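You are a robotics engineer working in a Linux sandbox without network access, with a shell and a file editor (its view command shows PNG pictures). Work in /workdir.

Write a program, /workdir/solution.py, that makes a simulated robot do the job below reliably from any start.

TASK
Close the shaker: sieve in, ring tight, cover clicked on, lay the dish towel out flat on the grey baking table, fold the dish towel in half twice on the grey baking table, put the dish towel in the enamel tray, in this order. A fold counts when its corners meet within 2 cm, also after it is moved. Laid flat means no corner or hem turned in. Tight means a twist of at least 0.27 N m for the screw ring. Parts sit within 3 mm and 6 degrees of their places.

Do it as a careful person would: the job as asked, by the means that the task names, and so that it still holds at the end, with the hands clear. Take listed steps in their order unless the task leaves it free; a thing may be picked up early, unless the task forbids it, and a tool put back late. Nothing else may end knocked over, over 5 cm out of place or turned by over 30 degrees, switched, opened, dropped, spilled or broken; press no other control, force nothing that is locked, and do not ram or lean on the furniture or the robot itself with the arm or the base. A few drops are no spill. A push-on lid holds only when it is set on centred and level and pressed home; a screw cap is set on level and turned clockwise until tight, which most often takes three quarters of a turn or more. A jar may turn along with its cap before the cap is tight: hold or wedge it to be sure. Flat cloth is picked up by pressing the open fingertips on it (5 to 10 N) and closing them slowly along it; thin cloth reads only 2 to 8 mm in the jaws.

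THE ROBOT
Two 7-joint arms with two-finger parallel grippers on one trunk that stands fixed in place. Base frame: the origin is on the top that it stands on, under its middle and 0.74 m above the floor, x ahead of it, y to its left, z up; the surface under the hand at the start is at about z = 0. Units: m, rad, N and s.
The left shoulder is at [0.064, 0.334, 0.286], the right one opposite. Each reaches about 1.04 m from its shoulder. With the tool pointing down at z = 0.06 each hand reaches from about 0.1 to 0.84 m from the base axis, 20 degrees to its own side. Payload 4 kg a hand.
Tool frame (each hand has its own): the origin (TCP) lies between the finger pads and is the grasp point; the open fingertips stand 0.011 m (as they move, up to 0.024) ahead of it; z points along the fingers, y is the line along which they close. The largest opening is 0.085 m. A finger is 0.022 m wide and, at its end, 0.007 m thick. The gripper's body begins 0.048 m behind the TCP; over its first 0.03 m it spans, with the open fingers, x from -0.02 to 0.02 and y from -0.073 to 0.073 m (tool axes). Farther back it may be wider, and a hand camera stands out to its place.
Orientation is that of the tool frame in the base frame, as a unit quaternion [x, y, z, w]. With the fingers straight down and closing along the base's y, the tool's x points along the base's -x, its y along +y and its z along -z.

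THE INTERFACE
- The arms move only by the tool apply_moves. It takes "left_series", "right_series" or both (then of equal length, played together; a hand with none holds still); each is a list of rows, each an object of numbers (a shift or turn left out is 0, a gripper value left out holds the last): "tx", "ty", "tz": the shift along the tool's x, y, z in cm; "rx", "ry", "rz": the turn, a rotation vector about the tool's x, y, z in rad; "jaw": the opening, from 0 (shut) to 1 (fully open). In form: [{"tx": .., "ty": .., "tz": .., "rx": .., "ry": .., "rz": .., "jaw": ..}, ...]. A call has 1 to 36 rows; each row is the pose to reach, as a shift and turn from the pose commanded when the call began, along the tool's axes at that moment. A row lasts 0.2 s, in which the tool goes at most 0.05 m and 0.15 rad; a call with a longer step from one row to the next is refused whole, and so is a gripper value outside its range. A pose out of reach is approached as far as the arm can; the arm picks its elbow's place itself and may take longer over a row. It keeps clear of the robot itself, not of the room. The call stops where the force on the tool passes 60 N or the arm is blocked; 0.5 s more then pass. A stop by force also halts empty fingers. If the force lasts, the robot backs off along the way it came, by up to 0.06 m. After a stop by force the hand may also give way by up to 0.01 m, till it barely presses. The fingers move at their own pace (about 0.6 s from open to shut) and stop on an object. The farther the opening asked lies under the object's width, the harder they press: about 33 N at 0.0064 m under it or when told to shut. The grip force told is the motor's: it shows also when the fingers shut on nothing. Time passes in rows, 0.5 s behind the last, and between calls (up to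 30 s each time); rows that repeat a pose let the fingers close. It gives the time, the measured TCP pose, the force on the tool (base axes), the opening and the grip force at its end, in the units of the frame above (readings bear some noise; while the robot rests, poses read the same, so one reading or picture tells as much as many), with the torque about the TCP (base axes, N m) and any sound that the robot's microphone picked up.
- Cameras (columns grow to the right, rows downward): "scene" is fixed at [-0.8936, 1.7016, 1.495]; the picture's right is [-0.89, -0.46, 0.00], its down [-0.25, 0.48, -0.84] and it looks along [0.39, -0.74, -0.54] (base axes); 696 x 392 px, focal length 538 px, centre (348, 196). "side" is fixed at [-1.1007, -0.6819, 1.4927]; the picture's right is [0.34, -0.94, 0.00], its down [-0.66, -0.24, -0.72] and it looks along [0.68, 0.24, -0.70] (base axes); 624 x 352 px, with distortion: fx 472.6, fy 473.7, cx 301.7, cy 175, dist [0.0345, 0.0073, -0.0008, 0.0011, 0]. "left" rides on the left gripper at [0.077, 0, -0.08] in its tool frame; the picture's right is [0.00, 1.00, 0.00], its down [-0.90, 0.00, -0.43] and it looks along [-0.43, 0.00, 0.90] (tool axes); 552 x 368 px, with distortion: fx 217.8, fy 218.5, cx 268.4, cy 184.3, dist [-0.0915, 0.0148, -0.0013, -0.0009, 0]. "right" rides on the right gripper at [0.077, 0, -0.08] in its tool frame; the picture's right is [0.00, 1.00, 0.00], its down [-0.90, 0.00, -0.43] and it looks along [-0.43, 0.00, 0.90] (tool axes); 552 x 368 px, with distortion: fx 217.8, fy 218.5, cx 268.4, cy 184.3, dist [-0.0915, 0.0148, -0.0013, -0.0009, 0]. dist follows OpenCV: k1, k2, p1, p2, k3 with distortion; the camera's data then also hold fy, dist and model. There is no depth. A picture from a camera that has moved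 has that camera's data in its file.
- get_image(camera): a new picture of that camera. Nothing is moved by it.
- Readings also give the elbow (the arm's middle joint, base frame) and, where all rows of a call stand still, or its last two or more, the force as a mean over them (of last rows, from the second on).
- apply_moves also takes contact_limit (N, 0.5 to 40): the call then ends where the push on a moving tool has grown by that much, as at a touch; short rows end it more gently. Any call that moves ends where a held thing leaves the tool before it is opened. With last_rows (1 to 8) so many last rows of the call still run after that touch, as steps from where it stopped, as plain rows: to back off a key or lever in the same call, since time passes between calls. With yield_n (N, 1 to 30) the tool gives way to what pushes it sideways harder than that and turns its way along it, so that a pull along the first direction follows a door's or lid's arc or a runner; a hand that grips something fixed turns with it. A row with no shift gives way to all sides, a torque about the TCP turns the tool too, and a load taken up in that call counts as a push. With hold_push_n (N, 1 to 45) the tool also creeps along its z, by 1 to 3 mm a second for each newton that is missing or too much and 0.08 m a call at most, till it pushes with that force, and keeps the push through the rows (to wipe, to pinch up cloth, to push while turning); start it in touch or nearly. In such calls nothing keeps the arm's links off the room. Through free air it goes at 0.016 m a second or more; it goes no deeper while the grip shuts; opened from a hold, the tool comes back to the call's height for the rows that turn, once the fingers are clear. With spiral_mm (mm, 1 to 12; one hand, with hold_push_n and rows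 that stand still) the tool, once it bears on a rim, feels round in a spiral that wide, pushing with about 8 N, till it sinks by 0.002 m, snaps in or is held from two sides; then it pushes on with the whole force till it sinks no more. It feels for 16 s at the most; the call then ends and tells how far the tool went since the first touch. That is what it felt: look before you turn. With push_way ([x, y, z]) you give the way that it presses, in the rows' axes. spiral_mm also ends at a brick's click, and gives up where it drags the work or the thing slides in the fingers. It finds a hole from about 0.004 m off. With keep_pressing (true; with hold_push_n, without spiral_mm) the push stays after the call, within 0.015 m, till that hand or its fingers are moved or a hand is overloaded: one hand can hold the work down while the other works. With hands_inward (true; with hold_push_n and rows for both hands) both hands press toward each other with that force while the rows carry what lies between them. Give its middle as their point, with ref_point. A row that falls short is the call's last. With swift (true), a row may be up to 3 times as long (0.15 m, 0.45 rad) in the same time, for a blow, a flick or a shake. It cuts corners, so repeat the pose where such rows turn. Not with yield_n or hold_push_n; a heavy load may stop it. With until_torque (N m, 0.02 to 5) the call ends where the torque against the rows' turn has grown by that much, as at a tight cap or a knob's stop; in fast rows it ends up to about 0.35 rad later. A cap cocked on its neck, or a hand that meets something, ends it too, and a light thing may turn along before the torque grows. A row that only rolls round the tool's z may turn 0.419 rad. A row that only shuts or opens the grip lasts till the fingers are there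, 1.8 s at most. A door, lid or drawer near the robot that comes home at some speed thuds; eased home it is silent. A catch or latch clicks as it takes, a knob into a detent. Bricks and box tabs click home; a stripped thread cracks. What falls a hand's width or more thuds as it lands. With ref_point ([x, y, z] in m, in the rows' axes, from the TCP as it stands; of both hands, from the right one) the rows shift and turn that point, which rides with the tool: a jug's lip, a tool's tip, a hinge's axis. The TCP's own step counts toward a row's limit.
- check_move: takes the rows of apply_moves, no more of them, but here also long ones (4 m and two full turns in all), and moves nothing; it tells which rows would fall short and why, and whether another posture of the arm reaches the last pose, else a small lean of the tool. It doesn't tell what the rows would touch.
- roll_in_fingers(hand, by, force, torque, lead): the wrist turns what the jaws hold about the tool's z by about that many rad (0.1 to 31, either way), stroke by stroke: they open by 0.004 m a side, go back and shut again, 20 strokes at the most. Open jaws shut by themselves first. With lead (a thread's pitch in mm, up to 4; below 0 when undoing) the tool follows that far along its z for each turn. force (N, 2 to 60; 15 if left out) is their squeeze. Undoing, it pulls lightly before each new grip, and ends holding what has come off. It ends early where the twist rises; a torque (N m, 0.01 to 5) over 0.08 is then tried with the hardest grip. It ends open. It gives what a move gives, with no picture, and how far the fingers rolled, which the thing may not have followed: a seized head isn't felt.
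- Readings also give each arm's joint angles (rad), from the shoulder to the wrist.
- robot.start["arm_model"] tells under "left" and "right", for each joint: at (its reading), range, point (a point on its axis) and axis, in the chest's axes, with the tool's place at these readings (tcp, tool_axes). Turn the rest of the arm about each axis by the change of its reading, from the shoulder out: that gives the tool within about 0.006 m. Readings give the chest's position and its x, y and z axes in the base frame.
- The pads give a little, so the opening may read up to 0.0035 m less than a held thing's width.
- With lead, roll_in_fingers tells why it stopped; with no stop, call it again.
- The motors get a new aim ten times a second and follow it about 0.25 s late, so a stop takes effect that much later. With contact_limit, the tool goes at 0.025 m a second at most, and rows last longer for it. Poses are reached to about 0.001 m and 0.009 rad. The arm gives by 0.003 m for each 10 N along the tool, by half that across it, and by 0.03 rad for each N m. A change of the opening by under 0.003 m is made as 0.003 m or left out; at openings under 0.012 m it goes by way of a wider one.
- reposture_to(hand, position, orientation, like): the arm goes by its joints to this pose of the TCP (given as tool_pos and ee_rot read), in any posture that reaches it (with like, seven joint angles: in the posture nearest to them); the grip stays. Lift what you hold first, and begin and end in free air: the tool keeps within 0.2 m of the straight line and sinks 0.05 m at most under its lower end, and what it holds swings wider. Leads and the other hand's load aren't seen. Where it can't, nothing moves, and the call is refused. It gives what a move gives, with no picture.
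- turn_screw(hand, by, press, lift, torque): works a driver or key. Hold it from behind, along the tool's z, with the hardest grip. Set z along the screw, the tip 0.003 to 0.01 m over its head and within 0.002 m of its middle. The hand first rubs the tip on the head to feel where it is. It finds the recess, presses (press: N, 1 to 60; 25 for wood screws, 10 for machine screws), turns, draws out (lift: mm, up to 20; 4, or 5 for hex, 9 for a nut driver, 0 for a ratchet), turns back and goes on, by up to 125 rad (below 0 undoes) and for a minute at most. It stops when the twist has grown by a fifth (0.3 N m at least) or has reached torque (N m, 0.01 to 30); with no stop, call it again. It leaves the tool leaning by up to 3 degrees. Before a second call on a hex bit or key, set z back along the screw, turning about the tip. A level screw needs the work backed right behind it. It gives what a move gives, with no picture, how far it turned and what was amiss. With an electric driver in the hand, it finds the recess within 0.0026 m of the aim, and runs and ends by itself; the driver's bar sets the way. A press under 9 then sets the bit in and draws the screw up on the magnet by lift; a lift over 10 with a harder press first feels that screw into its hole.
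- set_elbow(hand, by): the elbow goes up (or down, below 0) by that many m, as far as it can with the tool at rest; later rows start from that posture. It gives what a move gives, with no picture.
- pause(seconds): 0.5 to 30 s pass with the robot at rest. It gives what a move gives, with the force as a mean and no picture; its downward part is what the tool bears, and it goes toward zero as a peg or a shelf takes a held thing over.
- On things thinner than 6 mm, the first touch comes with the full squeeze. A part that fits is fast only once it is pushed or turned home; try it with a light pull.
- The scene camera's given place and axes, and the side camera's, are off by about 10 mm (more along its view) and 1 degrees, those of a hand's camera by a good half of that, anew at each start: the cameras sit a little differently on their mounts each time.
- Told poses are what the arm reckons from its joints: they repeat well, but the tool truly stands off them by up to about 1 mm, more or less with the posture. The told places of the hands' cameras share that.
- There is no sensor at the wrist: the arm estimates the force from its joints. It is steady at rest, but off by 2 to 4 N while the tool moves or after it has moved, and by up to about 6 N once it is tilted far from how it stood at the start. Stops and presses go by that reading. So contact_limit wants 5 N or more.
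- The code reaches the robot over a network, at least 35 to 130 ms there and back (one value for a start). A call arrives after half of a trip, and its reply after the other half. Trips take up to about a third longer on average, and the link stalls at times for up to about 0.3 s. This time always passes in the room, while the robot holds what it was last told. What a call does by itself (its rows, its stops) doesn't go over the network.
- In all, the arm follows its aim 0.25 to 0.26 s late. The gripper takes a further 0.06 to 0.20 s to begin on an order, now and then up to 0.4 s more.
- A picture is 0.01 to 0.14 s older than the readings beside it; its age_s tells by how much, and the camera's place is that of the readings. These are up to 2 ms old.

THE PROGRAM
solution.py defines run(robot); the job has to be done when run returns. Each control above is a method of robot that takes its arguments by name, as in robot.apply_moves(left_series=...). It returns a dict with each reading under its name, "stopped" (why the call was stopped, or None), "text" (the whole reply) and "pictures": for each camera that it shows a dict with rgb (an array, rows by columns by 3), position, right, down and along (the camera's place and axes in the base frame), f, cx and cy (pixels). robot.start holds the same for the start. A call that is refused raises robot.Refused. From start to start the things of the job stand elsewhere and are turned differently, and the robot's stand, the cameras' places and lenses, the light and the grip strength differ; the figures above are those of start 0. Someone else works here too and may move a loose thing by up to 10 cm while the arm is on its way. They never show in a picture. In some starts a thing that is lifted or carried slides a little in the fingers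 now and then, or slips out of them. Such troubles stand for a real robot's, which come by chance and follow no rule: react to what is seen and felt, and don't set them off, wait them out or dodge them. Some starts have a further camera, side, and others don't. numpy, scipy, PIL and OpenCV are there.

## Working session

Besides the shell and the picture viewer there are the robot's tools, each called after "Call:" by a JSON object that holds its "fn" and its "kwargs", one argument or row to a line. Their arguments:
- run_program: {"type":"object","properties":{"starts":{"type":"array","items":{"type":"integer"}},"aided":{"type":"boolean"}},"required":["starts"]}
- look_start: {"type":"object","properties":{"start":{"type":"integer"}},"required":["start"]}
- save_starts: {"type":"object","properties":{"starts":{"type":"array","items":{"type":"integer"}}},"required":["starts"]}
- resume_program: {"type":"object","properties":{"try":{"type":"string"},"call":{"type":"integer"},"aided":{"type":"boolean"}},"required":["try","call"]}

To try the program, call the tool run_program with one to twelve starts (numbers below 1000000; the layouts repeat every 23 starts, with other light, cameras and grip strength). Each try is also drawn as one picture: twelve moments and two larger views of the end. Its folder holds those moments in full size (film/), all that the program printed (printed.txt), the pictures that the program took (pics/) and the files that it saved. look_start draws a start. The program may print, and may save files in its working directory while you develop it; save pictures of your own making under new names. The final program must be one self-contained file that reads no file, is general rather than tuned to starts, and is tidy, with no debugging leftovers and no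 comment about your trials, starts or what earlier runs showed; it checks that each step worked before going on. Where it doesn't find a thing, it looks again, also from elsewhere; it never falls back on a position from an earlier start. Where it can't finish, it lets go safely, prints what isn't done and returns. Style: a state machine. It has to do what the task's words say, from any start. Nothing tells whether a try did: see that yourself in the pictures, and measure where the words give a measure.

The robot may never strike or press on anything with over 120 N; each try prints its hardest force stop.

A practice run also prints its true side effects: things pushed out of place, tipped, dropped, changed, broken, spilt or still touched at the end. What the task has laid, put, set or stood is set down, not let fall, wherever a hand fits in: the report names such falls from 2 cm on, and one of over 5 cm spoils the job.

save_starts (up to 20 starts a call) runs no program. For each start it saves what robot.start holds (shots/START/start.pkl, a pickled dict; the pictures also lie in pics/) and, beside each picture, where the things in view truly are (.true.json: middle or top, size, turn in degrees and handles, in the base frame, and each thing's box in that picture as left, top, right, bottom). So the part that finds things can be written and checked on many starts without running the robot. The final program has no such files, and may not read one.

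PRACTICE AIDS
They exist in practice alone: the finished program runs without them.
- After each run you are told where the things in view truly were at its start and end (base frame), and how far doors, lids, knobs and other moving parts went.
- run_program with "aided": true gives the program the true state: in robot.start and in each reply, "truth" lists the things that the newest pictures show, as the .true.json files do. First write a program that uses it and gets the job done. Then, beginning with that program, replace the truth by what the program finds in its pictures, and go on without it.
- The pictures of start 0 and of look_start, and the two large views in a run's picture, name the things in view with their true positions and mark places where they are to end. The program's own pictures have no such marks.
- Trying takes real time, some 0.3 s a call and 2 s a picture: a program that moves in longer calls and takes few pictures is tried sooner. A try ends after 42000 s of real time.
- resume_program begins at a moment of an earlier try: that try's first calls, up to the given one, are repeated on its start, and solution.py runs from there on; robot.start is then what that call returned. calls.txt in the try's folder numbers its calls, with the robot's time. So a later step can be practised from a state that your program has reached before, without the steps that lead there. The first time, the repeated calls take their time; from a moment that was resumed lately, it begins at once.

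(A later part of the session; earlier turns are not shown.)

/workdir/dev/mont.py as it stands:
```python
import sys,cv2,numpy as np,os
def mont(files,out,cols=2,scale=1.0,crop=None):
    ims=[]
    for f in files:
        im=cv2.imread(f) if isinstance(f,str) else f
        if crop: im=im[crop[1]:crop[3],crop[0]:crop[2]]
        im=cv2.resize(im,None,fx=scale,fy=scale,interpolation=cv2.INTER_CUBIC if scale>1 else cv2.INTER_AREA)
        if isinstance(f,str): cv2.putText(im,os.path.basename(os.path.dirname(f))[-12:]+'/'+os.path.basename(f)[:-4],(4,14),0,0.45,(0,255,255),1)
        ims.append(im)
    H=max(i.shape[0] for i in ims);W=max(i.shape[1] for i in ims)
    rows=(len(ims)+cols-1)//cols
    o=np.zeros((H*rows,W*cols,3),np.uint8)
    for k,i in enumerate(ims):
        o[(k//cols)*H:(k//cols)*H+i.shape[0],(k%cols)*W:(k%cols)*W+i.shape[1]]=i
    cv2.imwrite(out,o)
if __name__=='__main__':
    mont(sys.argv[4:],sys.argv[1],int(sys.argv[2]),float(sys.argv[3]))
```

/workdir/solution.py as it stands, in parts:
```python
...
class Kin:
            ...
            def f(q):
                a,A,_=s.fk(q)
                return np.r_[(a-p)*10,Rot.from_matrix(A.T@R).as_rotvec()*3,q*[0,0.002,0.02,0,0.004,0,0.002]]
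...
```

```bash
cd /workdir; cut -c1-360 runs/027_start0/log.txt | grep -v ' pic ' ; tail -5 runs/027_start0/printed.txt; python3 dev/mont.py v/m.png 4 0.9 runs/026_start0/p0{03,05,07,08,10,11,20,22,25,26,28,29}*.png runs/027_start0/p0{15,17,18}*.png
```

```text
1 go t=122.8(3) r [0.196, 0.125, 0.149] F[-0.3, 0.0, 1.0] w0.0168 g0
    [('sieve top', [0.196, 0.125, 0.1], 0, -152.0), ('screw ring', [0.196, 0.125, 0.094], 0, 162.0), ('dust cover', [0.197, 0.125, 0.115], 0, -135.0), ('shaker can', [0.196, 0.125, 0.055], 0, -90.0)]
3 go t=124.4(7) r [0.196, 0.125, 0.145] F[-0.6, -0.8, 1.8] w0.0168 g0
    | stopped in row 5 (right hand): the force on the tool changed by as much as was asked; the commanded pose now lies on the row's line, as far along as the tool got
    [('sieve top', [0.196, 0.125, 0.101], 0, -152.0), ('screw ring', [0.196, 0.125, 0.094], 0, 162.0), ('dust cover', [0.197, 0.125, 0.115], 0, -135.0), ('shaker can', [0.196, 0.125, 0.055], 0, -90.0)]
5 raw t=126.0(10) r [0.197, 0.126, 0.144] F[-1.2, -2.0, 9.1] w0.0168 g0
    [('sieve top', [0.196, 0.125, 0.1], 0, -152.0), ('screw ring', [0.196, 0.125, 0.094], 0, 162.0), ('dust cover', [0.197, 0.126, 0.114], 0, -135.0), ('shaker can', [0.196, 0.125, 0.055], 0, -90.0)]
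8 raw t=127.7(12) r [0.196, 0.126, 0.143] F[-1.4, -3.2, 19.8] w0.0173 g2
    [('sieve top', [0.196, 0.126, 0.1], 0, -152.0), ('screw ring', [0.196, 0.125, 0.094], 0, 162.0), ('dust cover', [0.197, 0.126, 0.113], 0, -135.0), ('shaker can', [0.196, 0.125, 0.054], 0, -90.0)]
11 raw t=129.4(11) r [0.196, 0.127, 0.139] F[-2.4, -6.2, 30.2] w0.0179 g3
    [('sieve top', [0.196, 0.126, 0.1], 0, -152.0), ('screw ring', [0.196, 0.126, 0.094], 0, 162.0), ('dust cover', [0.197, 0.127, 0.11], 0, -135.0), ('shaker can', [0.196, 0.126, 0.054], 0, -90.0)]
14 raw t=131.8(17) r [0.196, 0.127, 0.138] F[-5.2, -9.1, 41.0] w0.0160 g9
    | heard: snap
    [('sieve top', [0.197, 0.127, 0.1], 0, -152.0), ('screw ring', [0.197, 0.127, 0.094], 0, 162.0), ('dust cover', [0.197, 0.127, 0.108], 0, -135.0), ('shaker can', [0.197, 0.127, 0.054], 0, -90.0)]
17 go t=133.8(10) r [0.195, 0.123, 0.138] F[-1.2, 1.7, 0.4] w0.0851 g0
    [('sieve top', [0.195, 0.128, 0.101], 0, -152.0), ('screw ring', [0.195, 0.128, 0.094], 0, 162.0), ('dust cover', [0.195, 0.128, 0.108], 0, -135.0), ('shaker can', [0.195, 0.128, 0.055], 0, -90.0)][ WARN:0@0.099] global loadsave.cpp:275 findDecoder imread_('runs/027_start0/p017*.png'): can't open/read file: check file path/integrity
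Traceback (most recent call last):
  File "/workdir/dev/mont.py", line 17, in <module>
    mont(sys.argv[4:],sys.argv[1],int(sys.argv[2]),float(sys.argv[3]))
    ~~~~^^^^^^^^^^^^^^^^^^^^^^^^^^^^^^^^^^^^^^^^^^^^^^^^^^^^^^^^^^^^^^
  File "/workdir/dev/mont.py", line 7, in mont
    im=cv2.resize(im,None,fx=scale,fy=scale,interpolation=cv2.INTER_CUBIC if scale>1 else cv2.INTER_AREA)
cv2.error: OpenCV(4.12.0) /io/opencv/modules/imgproc/src/resize.cpp:4208: error: (-215:Assertion failed) !ssize.empty() in function 'resize'
```

View /workdir/v/m.png

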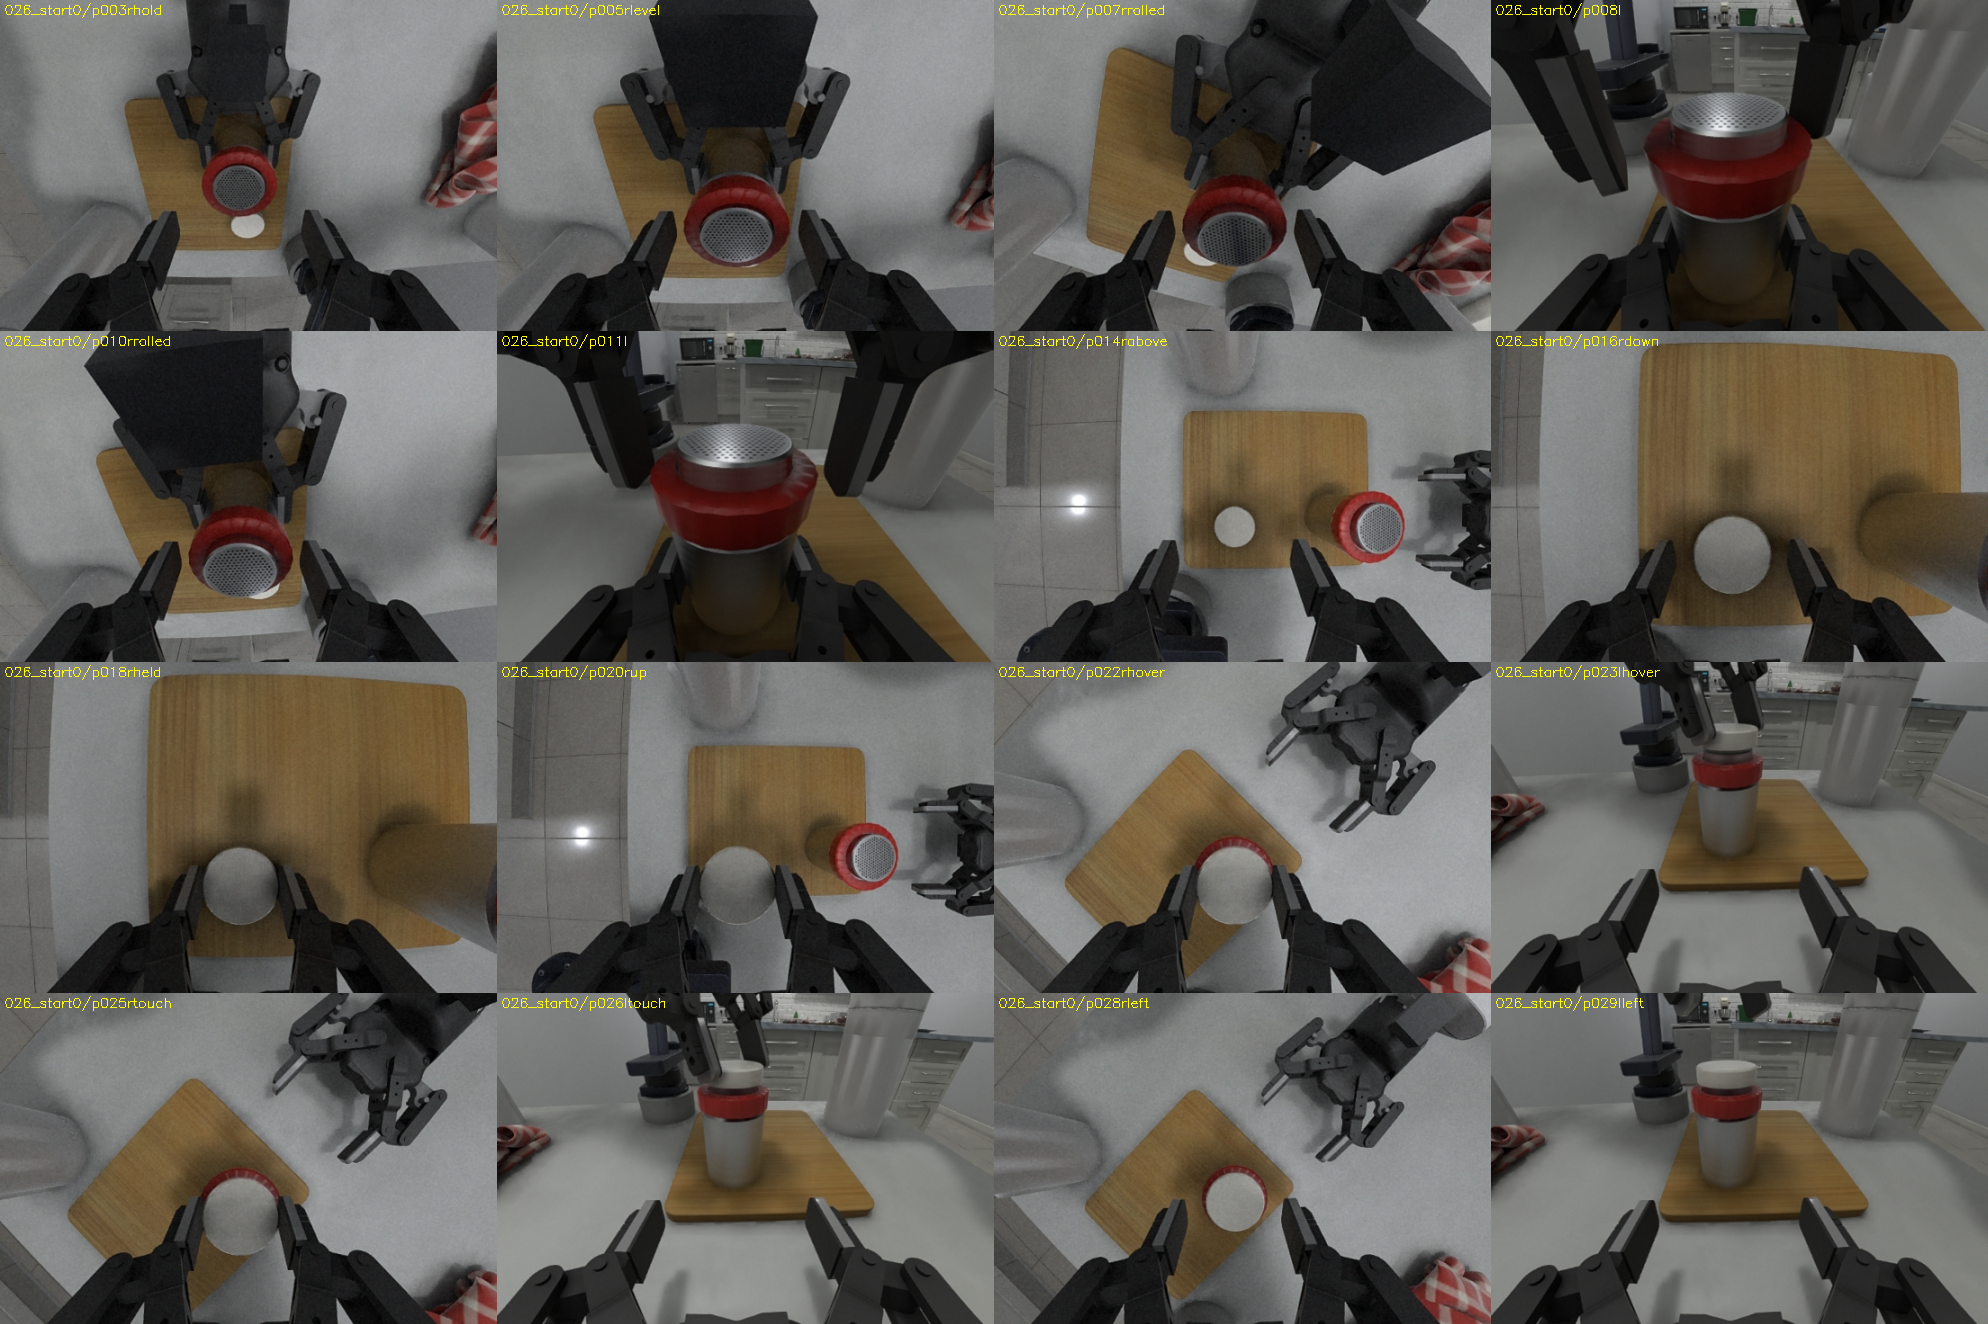

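```bash
mkdir -p /workdir/src; cd /workdir; cat > src/a_base.py <<'E'
"""Close a shaker, then lay out, fold and put away a dish towel, with two arms and their hand cameras."""
import math
import os, pickle, time  # DEV

import cv2
import numpy as np
from scipy.optimize import least_squares
from scipy.spatial.transform import Rotation as Rot

PI = math.pi
X, Y, Z = np.eye(3)
HANDS = ('left', 'right')
SIDE = {'left': 1, 'right': -1}
OTHER = {'left': 'right', 'right': 'left'}
SHOULDER = {h: np.array([0.06, 0.33 * SIDE[h], 0.286]) for h in HANDS}
OPEN = 0.085                    # widest opening of the jaws
LOOK_DOWN = 0.44                # pitch of a hand whose camera looks straight down
WALL_X, WALL_Y = 0.73, -0.925
CUPBOARD_X, CUPBOARD_Z = 0.405, 0.745
_log = []  # DEV
def say(*a):  # DEV
    if not _log: _log.append(open('log.txt', 'a', buffering=1))  # DEV
    print(*[np.round(x, 4).tolist() if isinstance(x, (np.ndarray, float)) else x for x in a], file=_log[0])  # DEV


class Failed(Exception):
    """A step did not work out; the state machine decides what follows."""


# ---------------------------------------------------------------- geometry

def vec(*values):
    return np.array(values, float)


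def norm(v):
    return np.linalg.norm(v, axis=-1)


def unit(v):
    return np.asarray(v, float) / np.maximum(norm(v), 1e-12)[..., None]


def turned(rotvec):
    return Rot.from_rotvec(rotvec).as_matrix()


def at_height(p, z):
    return vec(p[0], p[1], z)


def heading(v):
    return math.atan2(v[1], v[0])


def wrapped(angle, period=2 * PI):
    return (angle + period / 2) % period - period / 2


def down(yaw, pitch=0.0):
    """Fingers down. At yaw pi the camera is on the +x side; pitch leans the fingers toward the camera."""
    return turned(Z * yaw) @ np.diag([-1.0, 1.0, -1.0]) @ turned(Y * pitch)


def inward(hand, pitch, swing=0.0):
    """Fingers leaning toward the other arm with the camera beneath; swing points them toward +x."""
    return down(PI + SIDE[hand] * (PI / 2 + swing), -pitch)


def tip_ahead(width):
    """How far the fingertips stand ahead of the TCP at an opening."""
    return 0.011 + 0.013 * (1 - (width / OPEN) ** 2)


def to(position=None, axes=None, width=None):
    """One hand's part of a key pose; what is left out stays as it is."""
    return None if position is None else np.array(position, float), axes, width


def hand_spheres(position, axes, width):
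    """Centres and radii of spheres that stand for the fingers, the gripper, its camera and the wrist."""
    tip, half = tip_ahead(width), width / 2
    finger = [(half + 0.0035, tip - 0.003, 0.003), (half + 0.005, tip - 0.016, 0.005),
              (half + 0.009, tip - 0.034, 0.008), (0.6 * half + 0.036, -0.06, 0.013)]
    balls = [(x * max(0.004, 0.011 - r), y * s, z, r) for y, z, r in finger for x in (-1, 1) for s in (-1, 1)]
    balls += [(0, 0, -0.075, 0.03), (0, 0, -0.11, 0.042), (0, 0, -0.2, 0.05), (0, 0, -0.31, 0.055),
              (0.077, 0, -0.085, 0.025), (0.06, 0, -0.17, 0.04)]
    balls = np.array(balls)
    return position + balls[:, :3] @ axes.T, balls[:, 3]


def room_clearance(position, axes):
    """Distance of a hand's body from the table, the walls and the cupboard."""
    centres, radii = hand_spheres(position, axes, 0.04)
    x, y, z = centres[-10:].T
    cupboard = np.hypot(np.maximum(CUPBOARD_X - x, 0), np.maximum(CUPBOARD_Z - z, 0))
    return (np.min([cupboard, WALL_X - x, y - WALL_Y, z], axis=0) - radii[-10:]).min()


# ---------------------------------------------------------------- motion

class Chain:
    """Kinematics of one arm, used to choose plain elbow-up postures."""

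    def __init__(self, start, hand):
        model, chest = start['arm_model'][hand], np.array(start['chest position'])
        self.at, self.range = np.array(model['at']), np.array(model['range'])
        self.points, self.axes = np.array(model['point']) + chest, unit(model['axis'])
        self.tcp = np.array(model['tcp']) + chest
        self.tool = Rot.from_matrix(np.array(model['tool_axes']).T).as_matrix()

    def forward(self, joints):
        axes, shift = np.eye(3), np.zeros(3)
        for point, step in zip(self.points, turned(self.axes * (joints - self.at)[:, None])):
            shift, axes = shift + axes @ (point - step @ point), axes @ step
        return axes @ self.tcp + shift, axes @ self.tool

    def posture(self, position, axes):
        def misfit(joints):
            p, r = self.forward(joints)
            return np.r_[(p - position) * 10, Rot.from_matrix(r.T @ axes).as_rotvec() * 3,
                         joints * [0, 0.002, 0.02, 0, 0.004, 0, 0.002]]

        low, high = self.range[:, 0] + 0.05, self.range[:, 1] - 0.05
        low[5] = 0.05
        base = heading(position - self.points[0]) * self.axes[0][2]
        seeds = [np.clip([base, 0.5, 0, 1.6, 0, 1.0, roll], low + 0.01, high - 0.01) for roll in (0, 2, -2)]
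        return min((least_squares(misfit, q, bounds=(low, high)) for q in seeds), key=lambda fit: fit.cost).x


class Arms:
    """Moves both hands through key poses given in the base frame, and keeps the newest readings."""

    def __init__(self, robot):
        self.robot, self.reading = robot, robot.start
        self.calls, self.truth = 0, robot.start.get('truth')  # DEV
        if 'arm_model' not in robot.start: robot.start['arm_model'] = pickle.load(open('/workdir/shots/0/start.pkl', 'rb'))['arm_model']; robot.start.setdefault('chest position', [0, 0, 0.2858])  # DEV
        self.chain = {h: Chain(robot.start, h) for h in HANDS}

    def place(self, hand):
        return np.array(self.reading[hand + '_tool_pos'])

    def axes(self, hand):
        return Rot.from_quat(self.reading[hand + '_ee_rot']).as_matrix()

    def width(self, hand):
        return self.reading[hand + '_gripper_width']

    def force(self, hand):
        return np.array(self.reading[hand + '_force'])

    def call(self, control, **arguments):
        t0 = time.time(); self.calls += 1  # DEV
        try:
            reply = getattr(self.robot, control)(**arguments)
        except self.robot.Refused as refusal:
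            say(self.calls, control, 'REFUSED', refusal)  # DEV
            raise Failed(f'{control} was refused: {refusal}') from None
        if 'left_tool_pos' in reply:
            self.reading = reply
            say(self.calls, control[:5], 't=%.1f(%d)' % (reply['time'], time.time() - t0), *['%s %s F%s w%.4f' % (h[0], np.round(self.place(h), 4).tolist(), reply[h + '_force'], self.width(h)) for h in HANDS if h + '_series' in arguments or arguments.get('hand') == h])  # DEV
            [say('    |', l[:200]) for l in reply['text'].split('\n') if not l.startswith(('time:', 'left_', 'right_', 'chest', 'left joints', 'right joints', 'stops so'))]  # DEV
        if control == 'check_move' and 'short' in reply['text']: say(self.calls, 'check', reply['text'][:150])  # DEV
        if reply.get('truth'): self.truth = reply['truth']  # DEV
        return reply

    def series(self, hand, poses):
        """Rows for apply_moves that lead through these poses."""
        origin, frame = self.place(hand), self.axes(hand)
        rows = []
        for position, axes, width in poses:
            change = np.r_[frame.T @ (position - origin) * 100, Rot.from_matrix(frame.T @ axes).as_rotvec()]
            rows.append(dict(zip(('tx', 'ty', 'tz', 'rx', 'ry', 'rz'), change.tolist())))
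            if width is not None:
                rows[-1]['jaw'] = float(np.clip(width / OPEN, 0, 1))
        return rows

    def path(self, keys, step, soft):
        """One pose per row and hand. Corners are rounded over `soft` rows, else the ends are eased."""
        hands = [h for h in HANDS if any(h in key for key in keys)]
        now = {h: (self.place(h), self.axes(h)) for h in hands}
        poses = {h: [] for h in hands}
        for index, key in enumerate(keys):
            legs, count = {}, key.get('rows', 1)
            for h in hands:
                (p, r), (q, s, width) = now[h], key.get(h, to())
                now[h] = q, s = p if q is None else q, r if s is None else s
                legs[h] = p, r, q - p, Rot.from_matrix(r.T @ s).as_rotvec(), width
                count = max(count, math.ceil(max(norm(q - p) / step, norm(legs[h][3]) / 0.135)))
            shares = [1.0] * count
            if not soft and count >= 3 and index == len(keys) - 1:
                shares[-1:] = [0.7, 0.3]
            if not soft and count >= 3 and index == 0:
                shares[:1] = [0.3, 0.7]
            for u in np.cumsum(shares) / sum(shares):
                for h, (p, r, shift, turn, width) in legs.items():
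                    poses[h].append((p + shift * u, r @ turned(turn * u), width))
        for h in hands if soft else ():
            padded = [(self.place(h), self.axes(h), None)] * (soft - 1) + poses[h] + poses[h][-1:] * (soft - 1)
            windows = [padded[i:i + soft] for i in range(len(padded) - soft + 1)]
            poses[h] = [(np.mean([p for p, _, _ in w], axis=0),
                         Rot.from_matrix([r for _, r, _ in w]).mean().as_matrix(), w[0][2]) for w in windows]
        return poses

    def go(self, *keys, step=0.046, soft=0, **options):
        """Move through key poses, each a dict of hand: to(...), with 'rows' for its least duration."""
        poses = self.path(keys, step, soft)
        for h, rows in poses.items():
            least = min(0.008, room_clearance(self.place(h), self.axes(h)) - 0.002)
            if min(room_clearance(p, r) for p, r, _ in rows) < least:
                raise Failed(f'the {h} hand would come too near the furniture')
        count = len(next(iter(poses.values())))
        size = math.ceil(count / math.ceil(count / 36))
        for first in range(0, count, size):
            rows = {h + '_series': self.series(h, poses[h][first:first + size]) for h in poses}
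            reply = self.call('apply_moves', **rows, **options)
            if 'out of reach' in reply['text']:
                raise Failed('a pose was out of reach')
            if reply['stopped'] and 'as was asked' not in reply['text']:
                raise Failed(reply['stopped'])
            if reply['stopped']:
                break
        return reply

    def move(self, hand, *keys, **options):
        return self.go(*[{hand: key} for key in keys], **options)

    def grip(self, hand, width, rows=2):
        return self.go({hand: to(width=width), 'rows': rows})

    def settle(self, hand, position, axes):
        """Take out what is left of the arm's following error."""
        for _ in range(2):
            if norm(self.place(hand) - position) > 0.0004:
                self.go({hand: to(position, axes), 'rows': 2})

    def feel(self, hand, shift, limit=6):
        """Move slowly until the hand or its load touches something; tells whether it did."""
        return bool(self.move(hand, to(self.place(hand) + shift), step=0.004, contact_limit=limit)['stopped'])

    def reaches(self, hand, *keys):
        poses = self.path([{hand: key} for key in keys], 1.0, 0)[hand]
        if min(room_clearance(p, r) for p, r, _ in poses) < 0.008:
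            return False
        poses = poses[::-1][::math.ceil(len(poses) / 12)][::-1] if len(poses) > 36 else poses
        return 'fall short' not in self.call('check_move', **{hand + '_series': self.series(hand, poses)})['text']

    def reposture(self, hand, position, axes):
        position = np.array(position, float)
        self.call('reposture_to', hand=hand, position=position.tolist(),
                  orientation=Rot.from_matrix(axes).as_quat().tolist(),
                  like=self.chain[hand].posture(position, axes).tolist())

    def travel(self, hand, position, axes, width=None):
        """Go through free air: straight if the arm can, else by its joints."""
        if self.reaches(hand, to(position, axes, width)):
            self.move(hand, to(position, axes, width))
        else:
            self.reposture(hand, position, axes)
            if width is not None:
                self.grip(hand, width)

E
cat > src/b_view.py <<'E'

# ---------------------------------------------------------------- pictures

class View:
    """A picture with its camera. `mount` is the camera's shift and turn from its told pose, in its own axes."""

    def __init__(self, picture, mount, hand=None, tool=None):
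        self.rgb, self.mount, self.hand, self.tool = picture['rgb'], mount, hand, tool
        self.told = np.array(picture['position'], float)
        self.told_axes = Rot.from_matrix(np.column_stack([picture[k] for k in ('right', 'down', 'along')])).as_matrix()
        self.focal = vec(picture['f'], picture.get('fy', picture['f']))
        self.centre = vec(picture['cx'], picture['cy'])
        self.dist = np.array(picture.get('dist', np.zeros(5)), float)
        self.size = vec(*self.rgb.shape[1::-1])

    @property
    def place(self):
        return self.told + self.told_axes @ self.mount[:3]

    @property
    def axes(self):
        return self.told_axes @ turned(self.mount[3:])

    def project(self, points):
        local = (points - self.place) @ self.axes
        flat = local[..., :2] / np.maximum(local[..., 2:], 1e-3)
        x, y = np.moveaxis(np.clip(flat, -2.5, 2.5), -1, 0)
        k1, k2, p1, p2, k3 = self.dist
        r2 = x * x + y * y
        scale = 1 + r2 * (k1 + r2 * (k2 + r2 * k3))
        return np.stack([x * scale + 2 * p1 * x * y + p2 * (r2 + 2 * x * x),
                         y * scale + 2 * p2 * x * y + p1 * (r2 + 2 * y * y)], axis=-1) * self.focal + self.centre

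    def rays(self, pixels):
        matrix = np.array([[self.focal[0], 0, self.centre[0]], [0, self.focal[1], self.centre[1]], [0, 0, 1]])
        flat = cv2.undistortPoints(np.array(pixels, float).reshape(-1, 1, 2), matrix, self.dist).reshape(-1, 2)
        return unit(np.c_[flat, np.ones(len(flat))] @ self.axes.T)

    def on_plane(self, pixels, height):
        rays = self.rays(pixels)
        return self.place + rays * ((height - self.place[2]) / np.minimum(rays[:, 2:], -1e-3))

E
cat > dev/build.py <<'E'
import sys,glob,re
"usage: build.py [final] [test.py]"
parts=[open(f).read() for f in sorted(glob.glob('/workdir/src/[a-z]_*.py'))]
src=''.join(parts)
args=sys.argv[1:]
if 'final' in args:
    src=''.join(l for l in src.splitlines(True) if not l.rstrip().endswith('# DEV'))
    src=re.sub(r'\n{4,}','\n\n\n',src).rstrip()+'\n'
else:
    src+='\n'+open('/workdir/dev/hooks.py').read()
    for a in args: src+='\n'+open(a).read()
open('/workdir/solution.py','w').write(src)
compile(src,'solution.py','exec')
E
cat > dev/hooks.py <<'E'
def keep(arms, camera, picture, tag=''):
    name='p%03d%s%s'%(arms.calls,camera[0],tag)
    d=dict(picture); d['last']={k:v for k,v in arms.reading.items() if k not in('pictures','arm_model')}; d['truth']=arms.truth; d['cam']=camera
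    pickle.dump(d,open(name+'.pkl','wb'))
    say(arms.calls,'pic',name)
def thing(arms,name): return next((t for t in arms.truth or [] if t['name']==name),None)
E
cat > dev/t.py <<'E'
def run(robot):
    a=Arms(robot)
    def pic(cam,tag=''):
        keep(a,cam,a.call('get_image',camera=cam)['pictures'][cam],tag)
    pic('scene')
    a.reposture('left',[0.42,0.27,0.28],down(0.25*PI,0.5)); pic('left')
    a.reposture('right',[0.25,0.03,0.21],down(1.5*PI,LOOK_DOWN)); pic('right')
    for h,p,R in (('right',[0.13,0.06,0.19],down(1.5*PI,LOOK_DOWN)),('right',[0.12,0.12,0.20],down(1.1*PI,0.3)),('right',[0.26,0.14,0.18],down(1.9*PI,0.55)),
                  ('right',[0.33,-0.1,0.25],down(1.5*PI,LOOK_DOWN)),('left',[0.31,0.14,0.17],down(0.1*PI,0.6)),('left',[0.34,0.13,0.10],down(0,1.25))):
        a.travel(h,vec(*p),R); pic(h); say(a.reading[h+'_joint angles'])
E
python3 dev/build.py dev/t.py
```

```text
(no output)
```

Call:
{"fn": "run_program", "kwargs": {
  "starts": [4,8,9,11,13,16,20,21],
  "aided": true
}}

```text
start 4: the program ran to its end; ended at 33 s after 23 calls; force stops 0; side effects: none; picture: runs/028_start4/film.png
truly, at the start (base frame, m): sieve top middle [0.263, 0.23, 0.018], turned -85.0 degrees; screw ring middle [0.047, 0.229, 0.02], turned -90.0 degrees; dust cover middle [0.08, 0.115, 0.019], turned -90.0 degrees; dish towel middle [0.194, -0.237, 0.025], its own corners [[0.267, -0.345, 0.001], [0.157, -0.23, 0.001], [0.082, -0.209, 0.013], [0.257, -0.311, 0.041]], 16% lying open; grey baking table top [0.33, -0.23, 0.0], turned 90.0 degrees; towel tray top [0.133, -0.55, 0.004], turned -100.0 degrees; enamel tray middle [0.133, -0.55, 0.014], turned -100.0 degrees
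truly, at the end (base frame, m): sieve top middle [0.263, 0.23, 0.018], turned -85.0 degrees; screw ring middle [0.047, 0.229, 0.02], turned -90.0 degrees; dust cover middle [0.08, 0.115, 0.019], turned -90.0 degrees; dish towel middle [0.194, -0.237, 0.025], its own corners [[0.267, -0.345, 0.001], [0.157, -0.23, 0.001], [0.082, -0.209, 0.013], [0.257, -0.311, 0.041]], 16% lying open; grey baking table top [0.33, -0.23, 0.0], turned 90.0 degrees; towel tray top [0.133, -0.55, 0.004], turned -100.0 degrees; shaker can middle [0.195, 0.125, 0.055], turned -90.0 degrees; small drying board middle [0.135, 0.16, 0.006], turned -90.0 degrees

start 8: the program ran to its end; ended at 35 s after 23 calls; force stops 0; side effects: none; picture: runs/028_start8/film.png
truly, at the start (base frame, m): sieve top middle [0.006, 0.217, 0.018], turned 163.0 degrees; screw ring middle [0.096, 0.196, 0.02], turned 16.0 degrees; dust cover middle [0.118, 0.056, 0.017], turned -78.0 degrees; dish towel middle [0.173, -0.23, 0.026], its own corners [[0.254, -0.334, 0.001], [0.147, -0.233, 0.001], [0.03, -0.201, 0.027], [0.237, -0.292, 0.055]], 20% lying open; grey baking table top [0.33, -0.23, 0.0], turned 90.0 degrees; towel tray top [0.124, -0.642, 0.004], turned -79.0 degrees
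truly, at the end (base frame, m): sieve top middle [0.006, 0.217, 0.018], turned 163.0 degrees; screw ring middle [0.096, 0.196, 0.02], turned 16.0 degrees; dust cover middle [0.118, 0.056, 0.017], turned -78.0 degrees; dish towel middle [0.173, -0.23, 0.026], its own corners [[0.254, -0.334, 0.001], [0.147, -0.233, 0.001], [0.03, -0.201, 0.027], [0.237, -0.292, 0.055]], 20% lying open; grey baking table top [0.33, -0.23, 0.0], turned 90.0 degrees; towel tray top [0.124, -0.642, 0.004], turned -79.0 degrees; shaker can middle [0.195, 0.125, 0.055], turned -90.0 degrees; small drying board middle [0.135, 0.16, 0.006], turned -90.0 degrees

start 9: the program ran to its end; ended at 34 s after 23 calls; force stops 0; side effects: none; picture: runs/028_start9/film.png
truly, at the start (base frame, m): sieve top middle [0.241, 0.228, 0.022], turned 9.0 degrees; screw ring middle [0.009, 0.194, 0.018], turned 60.0 degrees; dust cover middle [0.08, 0.115, 0.019], turned -90.0 degrees; dish towel middle [0.192, -0.187, 0.032], its own corners [[0.292, -0.253, 0.001], [0.152, -0.182, 0.001], [0.053, -0.187, 0.001], [0.256, -0.223, 0.039]], 14% lying open; grey baking table top [0.33, -0.23, 0.0], turned 90.0 degrees; towel tray top [0.172, -0.652, 0.004], turned -71.0 degrees; shaker can middle [0.195, 0.125, 0.055], turned -90.0 degrees; enamel tray middle [0.172, -0.652, 0.014], turned -71.0 degrees
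truly, at the end (base frame, m): sieve top middle [0.241, 0.228, 0.022], turned 9.0 degrees; screw ring middle [0.009, 0.194, 0.018], turned 60.0 degrees; dust cover middle [0.08, 0.115, 0.019], turned -90.0 degrees; dish towel middle [0.192, -0.187, 0.032], its own corners [[0.292, -0.253, 0.001], [0.152, -0.182, 0.001], [0.053, -0.187, 0.001], [0.256, -0.223, 0.039]], 14% lying open; grey baking table top [0.33, -0.23, 0.0], turned 90.0 degrees; towel tray top [0.172, -0.652, 0.004], turned -71.0 degrees; shaker can middle [0.195, 0.125, 0.055], turned -90.0 degrees; small drying board middle [0.135, 0.16, 0.006], turned -90.0 degrees

start 11: the program ran to its end; ended at 31 s after 23 calls; force stops 0; side effects: none; picture: runs/028_start11/film.png
truly, at the start (base frame, m): sieve top middle [0.218, 0.235, 0.022], turned -178.0 degrees; screw ring middle [0.005, 0.157, 0.017], turned 34.0 degrees; dust cover middle [0.103, 0.096, 0.019], turned 86.0 degrees; dish towel middle [0.235, -0.176, 0.029], its own corners [[0.303, -0.28, 0.001], [0.201, -0.161, 0.001], [0.111, -0.14, 0.001], [0.3, -0.235, 0.033]], 15% lying open; grey baking table top [0.33, -0.23, 0.0], turned 90.0 degrees; towel tray top [0.138, -0.6, 0.004], turned -111.0 degrees; enamel tray middle [0.138, -0.6, 0.014], turned -111.0 degrees; shaker can middle [0.195, 0.125, 0.055], turned -90.0 degrees
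truly, at the end (base frame, m): sieve top middle [0.218, 0.235, 0.022], turned -178.0 degrees; screw ring middle [0.005, 0.157, 0.017], turned 34.0 degrees; dust cover middle [0.103, 0.096, 0.019], turned 86.0 degrees; dish towel middle [0.235, -0.176, 0.029], its own corners [[0.303, -0.28, 0.001], [0.201, -0.161, 0.001], [0.111, -0.14, 0.001], [0.3, -0.235, 0.033]], 15% lying open; grey baking table top [0.33, -0.23, 0.0], turned 90.0 degrees; towel tray top [0.138, -0.6, 0.004], turned -111.0 degrees; shaker can middle [0.195, 0.125, 0.055], turned -90.0 degrees; small drying board middle [0.135, 0.16, 0.006], turned -90.0 degrees

start 13: the program ran to its end; ended at 33 s after 23 calls; force stops 0; side effects: none; picture: runs/028_start13/film.png
truly, at the start (base frame, m): sieve top middle [0.141, 0.271, 0.017], turned 0.0 degrees; screw ring middle [0.011, 0.184, 0.019], turned -29.0 degrees; dust cover middle [0.114, 0.098, 0.019], turned 15.0 degrees; dish towel middle [0.21, -0.258, 0.029], its own corners [[0.297, -0.342, 0.001], [0.182, -0.25, 0.001], [0.075, -0.234, 0.001], [0.28, -0.319, 0.028]], 15% lying open; grey baking table top [0.33, -0.23, 0.0], turned 90.0 degrees; towel tray top [0.177, -0.62, 0.004], turned -79.0 degrees; enamel tray middle [0.177, -0.62, 0.014], turned -79.0 degrees
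truly, at the end (base frame, m): sieve top middle [0.141, 0.271, 0.017], turned 0.0 degrees; screw ring middle [0.011, 0.184, 0.019], turned -29.0 degrees; dust cover middle [0.114, 0.098, 0.019], turned 15.0 degrees; dish towel middle [0.21, -0.258, 0.029], its own corners [[0.297, -0.342, 0.001], [0.182, -0.25, 0.001], [0.075, -0.234, 0.001], [0.28, -0.319, 0.028]], 15% lying open; grey baking table top [0.33, -0.23, 0.0], turned 90.0 degrees; towel tray top [0.177, -0.62, 0.004], turned -79.0 degrees; shaker can middle [0.195, 0.125, 0.055], turned -90.0 degrees; small drying board middle [0.135, 0.16, 0.006], turned -90.0 degrees

start 16: the program ran to its end; ended at 32 s after 23 calls; force stops 0; side effects: none; picture: runs/028_start16/film.png
truly, at the start (base frame, m): sieve top middle [0.13, 0.218, 0.022], turned 110.0 degrees; screw ring middle [0.012, 0.205, 0.019], turned -106.0 degrees; dust cover middle [0.262, 0.214, 0.016], turned 15.0 degrees; dish towel middle [0.158, -0.199, 0.024], its own corners [[0.228, -0.318, 0.001], [0.122, -0.197, 0.001], [0.014, -0.17, 0.001], [0.248, -0.248, 0.044]], 18% lying open; grey baking table top [0.33, -0.23, 0.0], turned 90.0 degrees; towel tray top [0.158, -0.66, 0.004], turned -68.0 degrees; enamel tray middle [0.158, -0.66, 0.014], turned -68.0 degrees; shaker can middle [0.195, 0.125, 0.055], turned -90.0 degrees
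truly, at the end (base frame, m): sieve top middle [0.13, 0.218, 0.022], turned 110.0 degrees; screw ring middle [0.012, 0.205, 0.019], turned -106.0 degrees; dust cover middle [0.262, 0.214, 0.016], turned 15.0 degrees; dish towel middle [0.158, -0.199, 0.024], its own corners [[0.228, -0.318, 0.001], [0.122, -0.197, 0.001], [0.014, -0.17, 0.001], [0.248, -0.248, 0.044]], 18% lying open; grey baking table top [0.33, -0.23, 0.0], turned 90.0 degrees; towel tray top [0.158, -0.66, 0.004], turned -68.0 degrees; shaker can middle [0.195, 0.125, 0.055], turned -90.0 degrees; small drying board middle [0.135, 0.16, 0.006], turned -90.0 degrees

start 20: the program ran to its end; ended at 34 s after 23 calls; force stops 0; side effects: none; picture: runs/028_start20/film.png
truly, at the start (base frame, m): sieve top middle [0.19, 0.212, 0.022], turned -90.0 degrees; screw ring middle [0.034, 0.197, 0.02], turned 20.0 degrees; dust cover middle [0.263, 0.199, 0.016], turned 64.0 degrees; dish towel middle [0.23, -0.211, 0.029], its own corners [[0.331, -0.274, 0.001], [0.193, -0.222, 0.001], [0.074, -0.234, 0.001], [0.334, -0.224, 0.05]], 16% lying open; grey baking table top [0.33, -0.23, 0.0], turned 90.0 degrees; towel tray top [0.138, -0.641, 0.004], turned -85.0 degrees; shaker can middle [0.195, 0.125, 0.055], turned -90.0 degrees; enamel tray middle [0.138, -0.641, 0.014], turned -85.0 degrees
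truly, at the end (base frame, m): sieve top middle [0.19, 0.212, 0.022], turned -90.0 degrees; screw ring middle [0.034, 0.197, 0.02], turned 20.0 degrees; dust cover middle [0.263, 0.199, 0.016], turned 64.0 degrees; dish towel middle [0.23, -0.211, 0.029], its own corners [[0.331, -0.274, 0.001], [0.193, -0.222, 0.001], [0.074, -0.234, 0.001], [0.334, -0.224, 0.05]], 16% lying open; grey baking table top [0.33, -0.23, 0.0], turned 90.0 degrees; towel tray top [0.138, -0.641, 0.004], turned -85.0 degrees; shaker can middle [0.195, 0.125, 0.055], turned -90.0 degrees; small drying board middle [0.135, 0.16, 0.006], turned -90.0 degrees

start 21: the program ran to its end; ended at 32 s after 23 calls; force stops 0; side effects: none; picture: runs/028_start21/film.png
truly, at the start (base frame, m): sieve top middle [0.265, 0.21, 0.018], turned 12.0 degrees; screw ring middle [0.094, 0.227, 0.02], turned -133.0 degrees; dish towel middle [0.18, -0.188, 0.027], its own corners [[0.28, -0.267, 0.001], [0.147, -0.192, 0.001], [0.008, -0.181, 0.008], [0.271, -0.231, 0.032]], 16% lying open; grey baking table top [0.33, -0.23, 0.0], turned 90.0 degrees; towel tray top [0.182, -0.64, 0.004], turned -63.0 degrees; enamel tray middle [0.182, -0.64, 0.014], turned -63.0 degrees; shaker can middle [0.195, 0.125, 0.055], turned -90.0 degrees
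truly, at the end (base frame, m): sieve top middle [0.265, 0.21, 0.018], turned 12.0 degrees; screw ring middle [0.094, 0.227, 0.02], turned -133.0 degrees; dust cover middle [0.1, 0.054, 0.016], turned -85.0 degrees; dish towel middle [0.18, -0.188, 0.027], its own corners [[0.28, -0.267, 0.001], [0.147, -0.192, 0.001], [0.008, -0.181, 0.008], [0.271, -0.231, 0.032]], 16% lying open; grey baking table top [0.33, -0.23, 0.0], turned 90.0 degrees; towel tray top [0.182, -0.64, 0.004], turned -63.0 degrees; shaker can middle [0.195, 0.125, 0.055], turned -90.0 degrees; small drying board middle [0.135, 0.16, 0.006], turned -90.0 degrees
```

```bash
cd /workdir; cut -c1-150 runs/028_start8/log.txt | grep -v pic; python3 - <<'E'
import pickle,glob,cv2,numpy as np,sys
sys.path.insert(0,'dev')
from mont import mont
ims=[]
for s in (4,8,13,16,21):
    fs=sorted(glob.glob(f'runs/028_start{s}/p*.pkl'))
    for i in (2,3,4,5,7): ims.append(pickle.load(open(fs[i],'rb'))['rgb'][:,:,::-1].copy())
mont(ims,'v/m.png',5,0.72)
E
```

```text
2 repos t=3.4(9) l [0.4196, 0.2704, 0.28] F[1.2, -0.4, -0.5] w0.0851
4 repos t=15.4(26) r [0.2503, 0.0302, 0.2102] F[-0.7, 1.3, -0.9] w0.0851
7 apply t=17.6(3) r [0.1297, 0.0599, 0.1899] F[0.6, 0.4, 0.0] w0.0851
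[1.192, 0.136, -0.12, 2.272, -0.309, 0.316, 0.541]
10 apply t=21.1(6) r [0.1205, 0.1198, 0.2001] F[-0.5, -1.1, 1.4] w0.0851
[2.122, 0.456, 0.7, 1.787, -0.017, 0.881, -1.171]
13 apply t=26.5(10) r [0.2597, 0.1402, 0.1791] F[-0.6, -0.2, 1.9] w0.0851
[0.456, 0.874, -0.81, 1.361, 0.047, 1.196, 1.724]
16 apply t=29.9(5) r [0.3305, -0.0996, 0.2511] F[0.1, 0.0, -1.2] w0.0851
[-0.339, 0.112, -0.737, 2.077, -0.445, 0.862, 1.452]
19 apply t=32.5(3) l [0.3103, 0.1396, 0.17] F[0.6, 0.3, -0.8] w0.0851
[0.145, 0.552, -0.239, 1.813, -0.26, 1.269, 2.585]
22 apply t=35.0(3) l [0.3402, 0.1308, 0.1] F[-1.7, 1.2, -0.3] w0.0851
[0.176, 1.257, -0.335, 1.171, -0.162, 1.899, 2.69]
```

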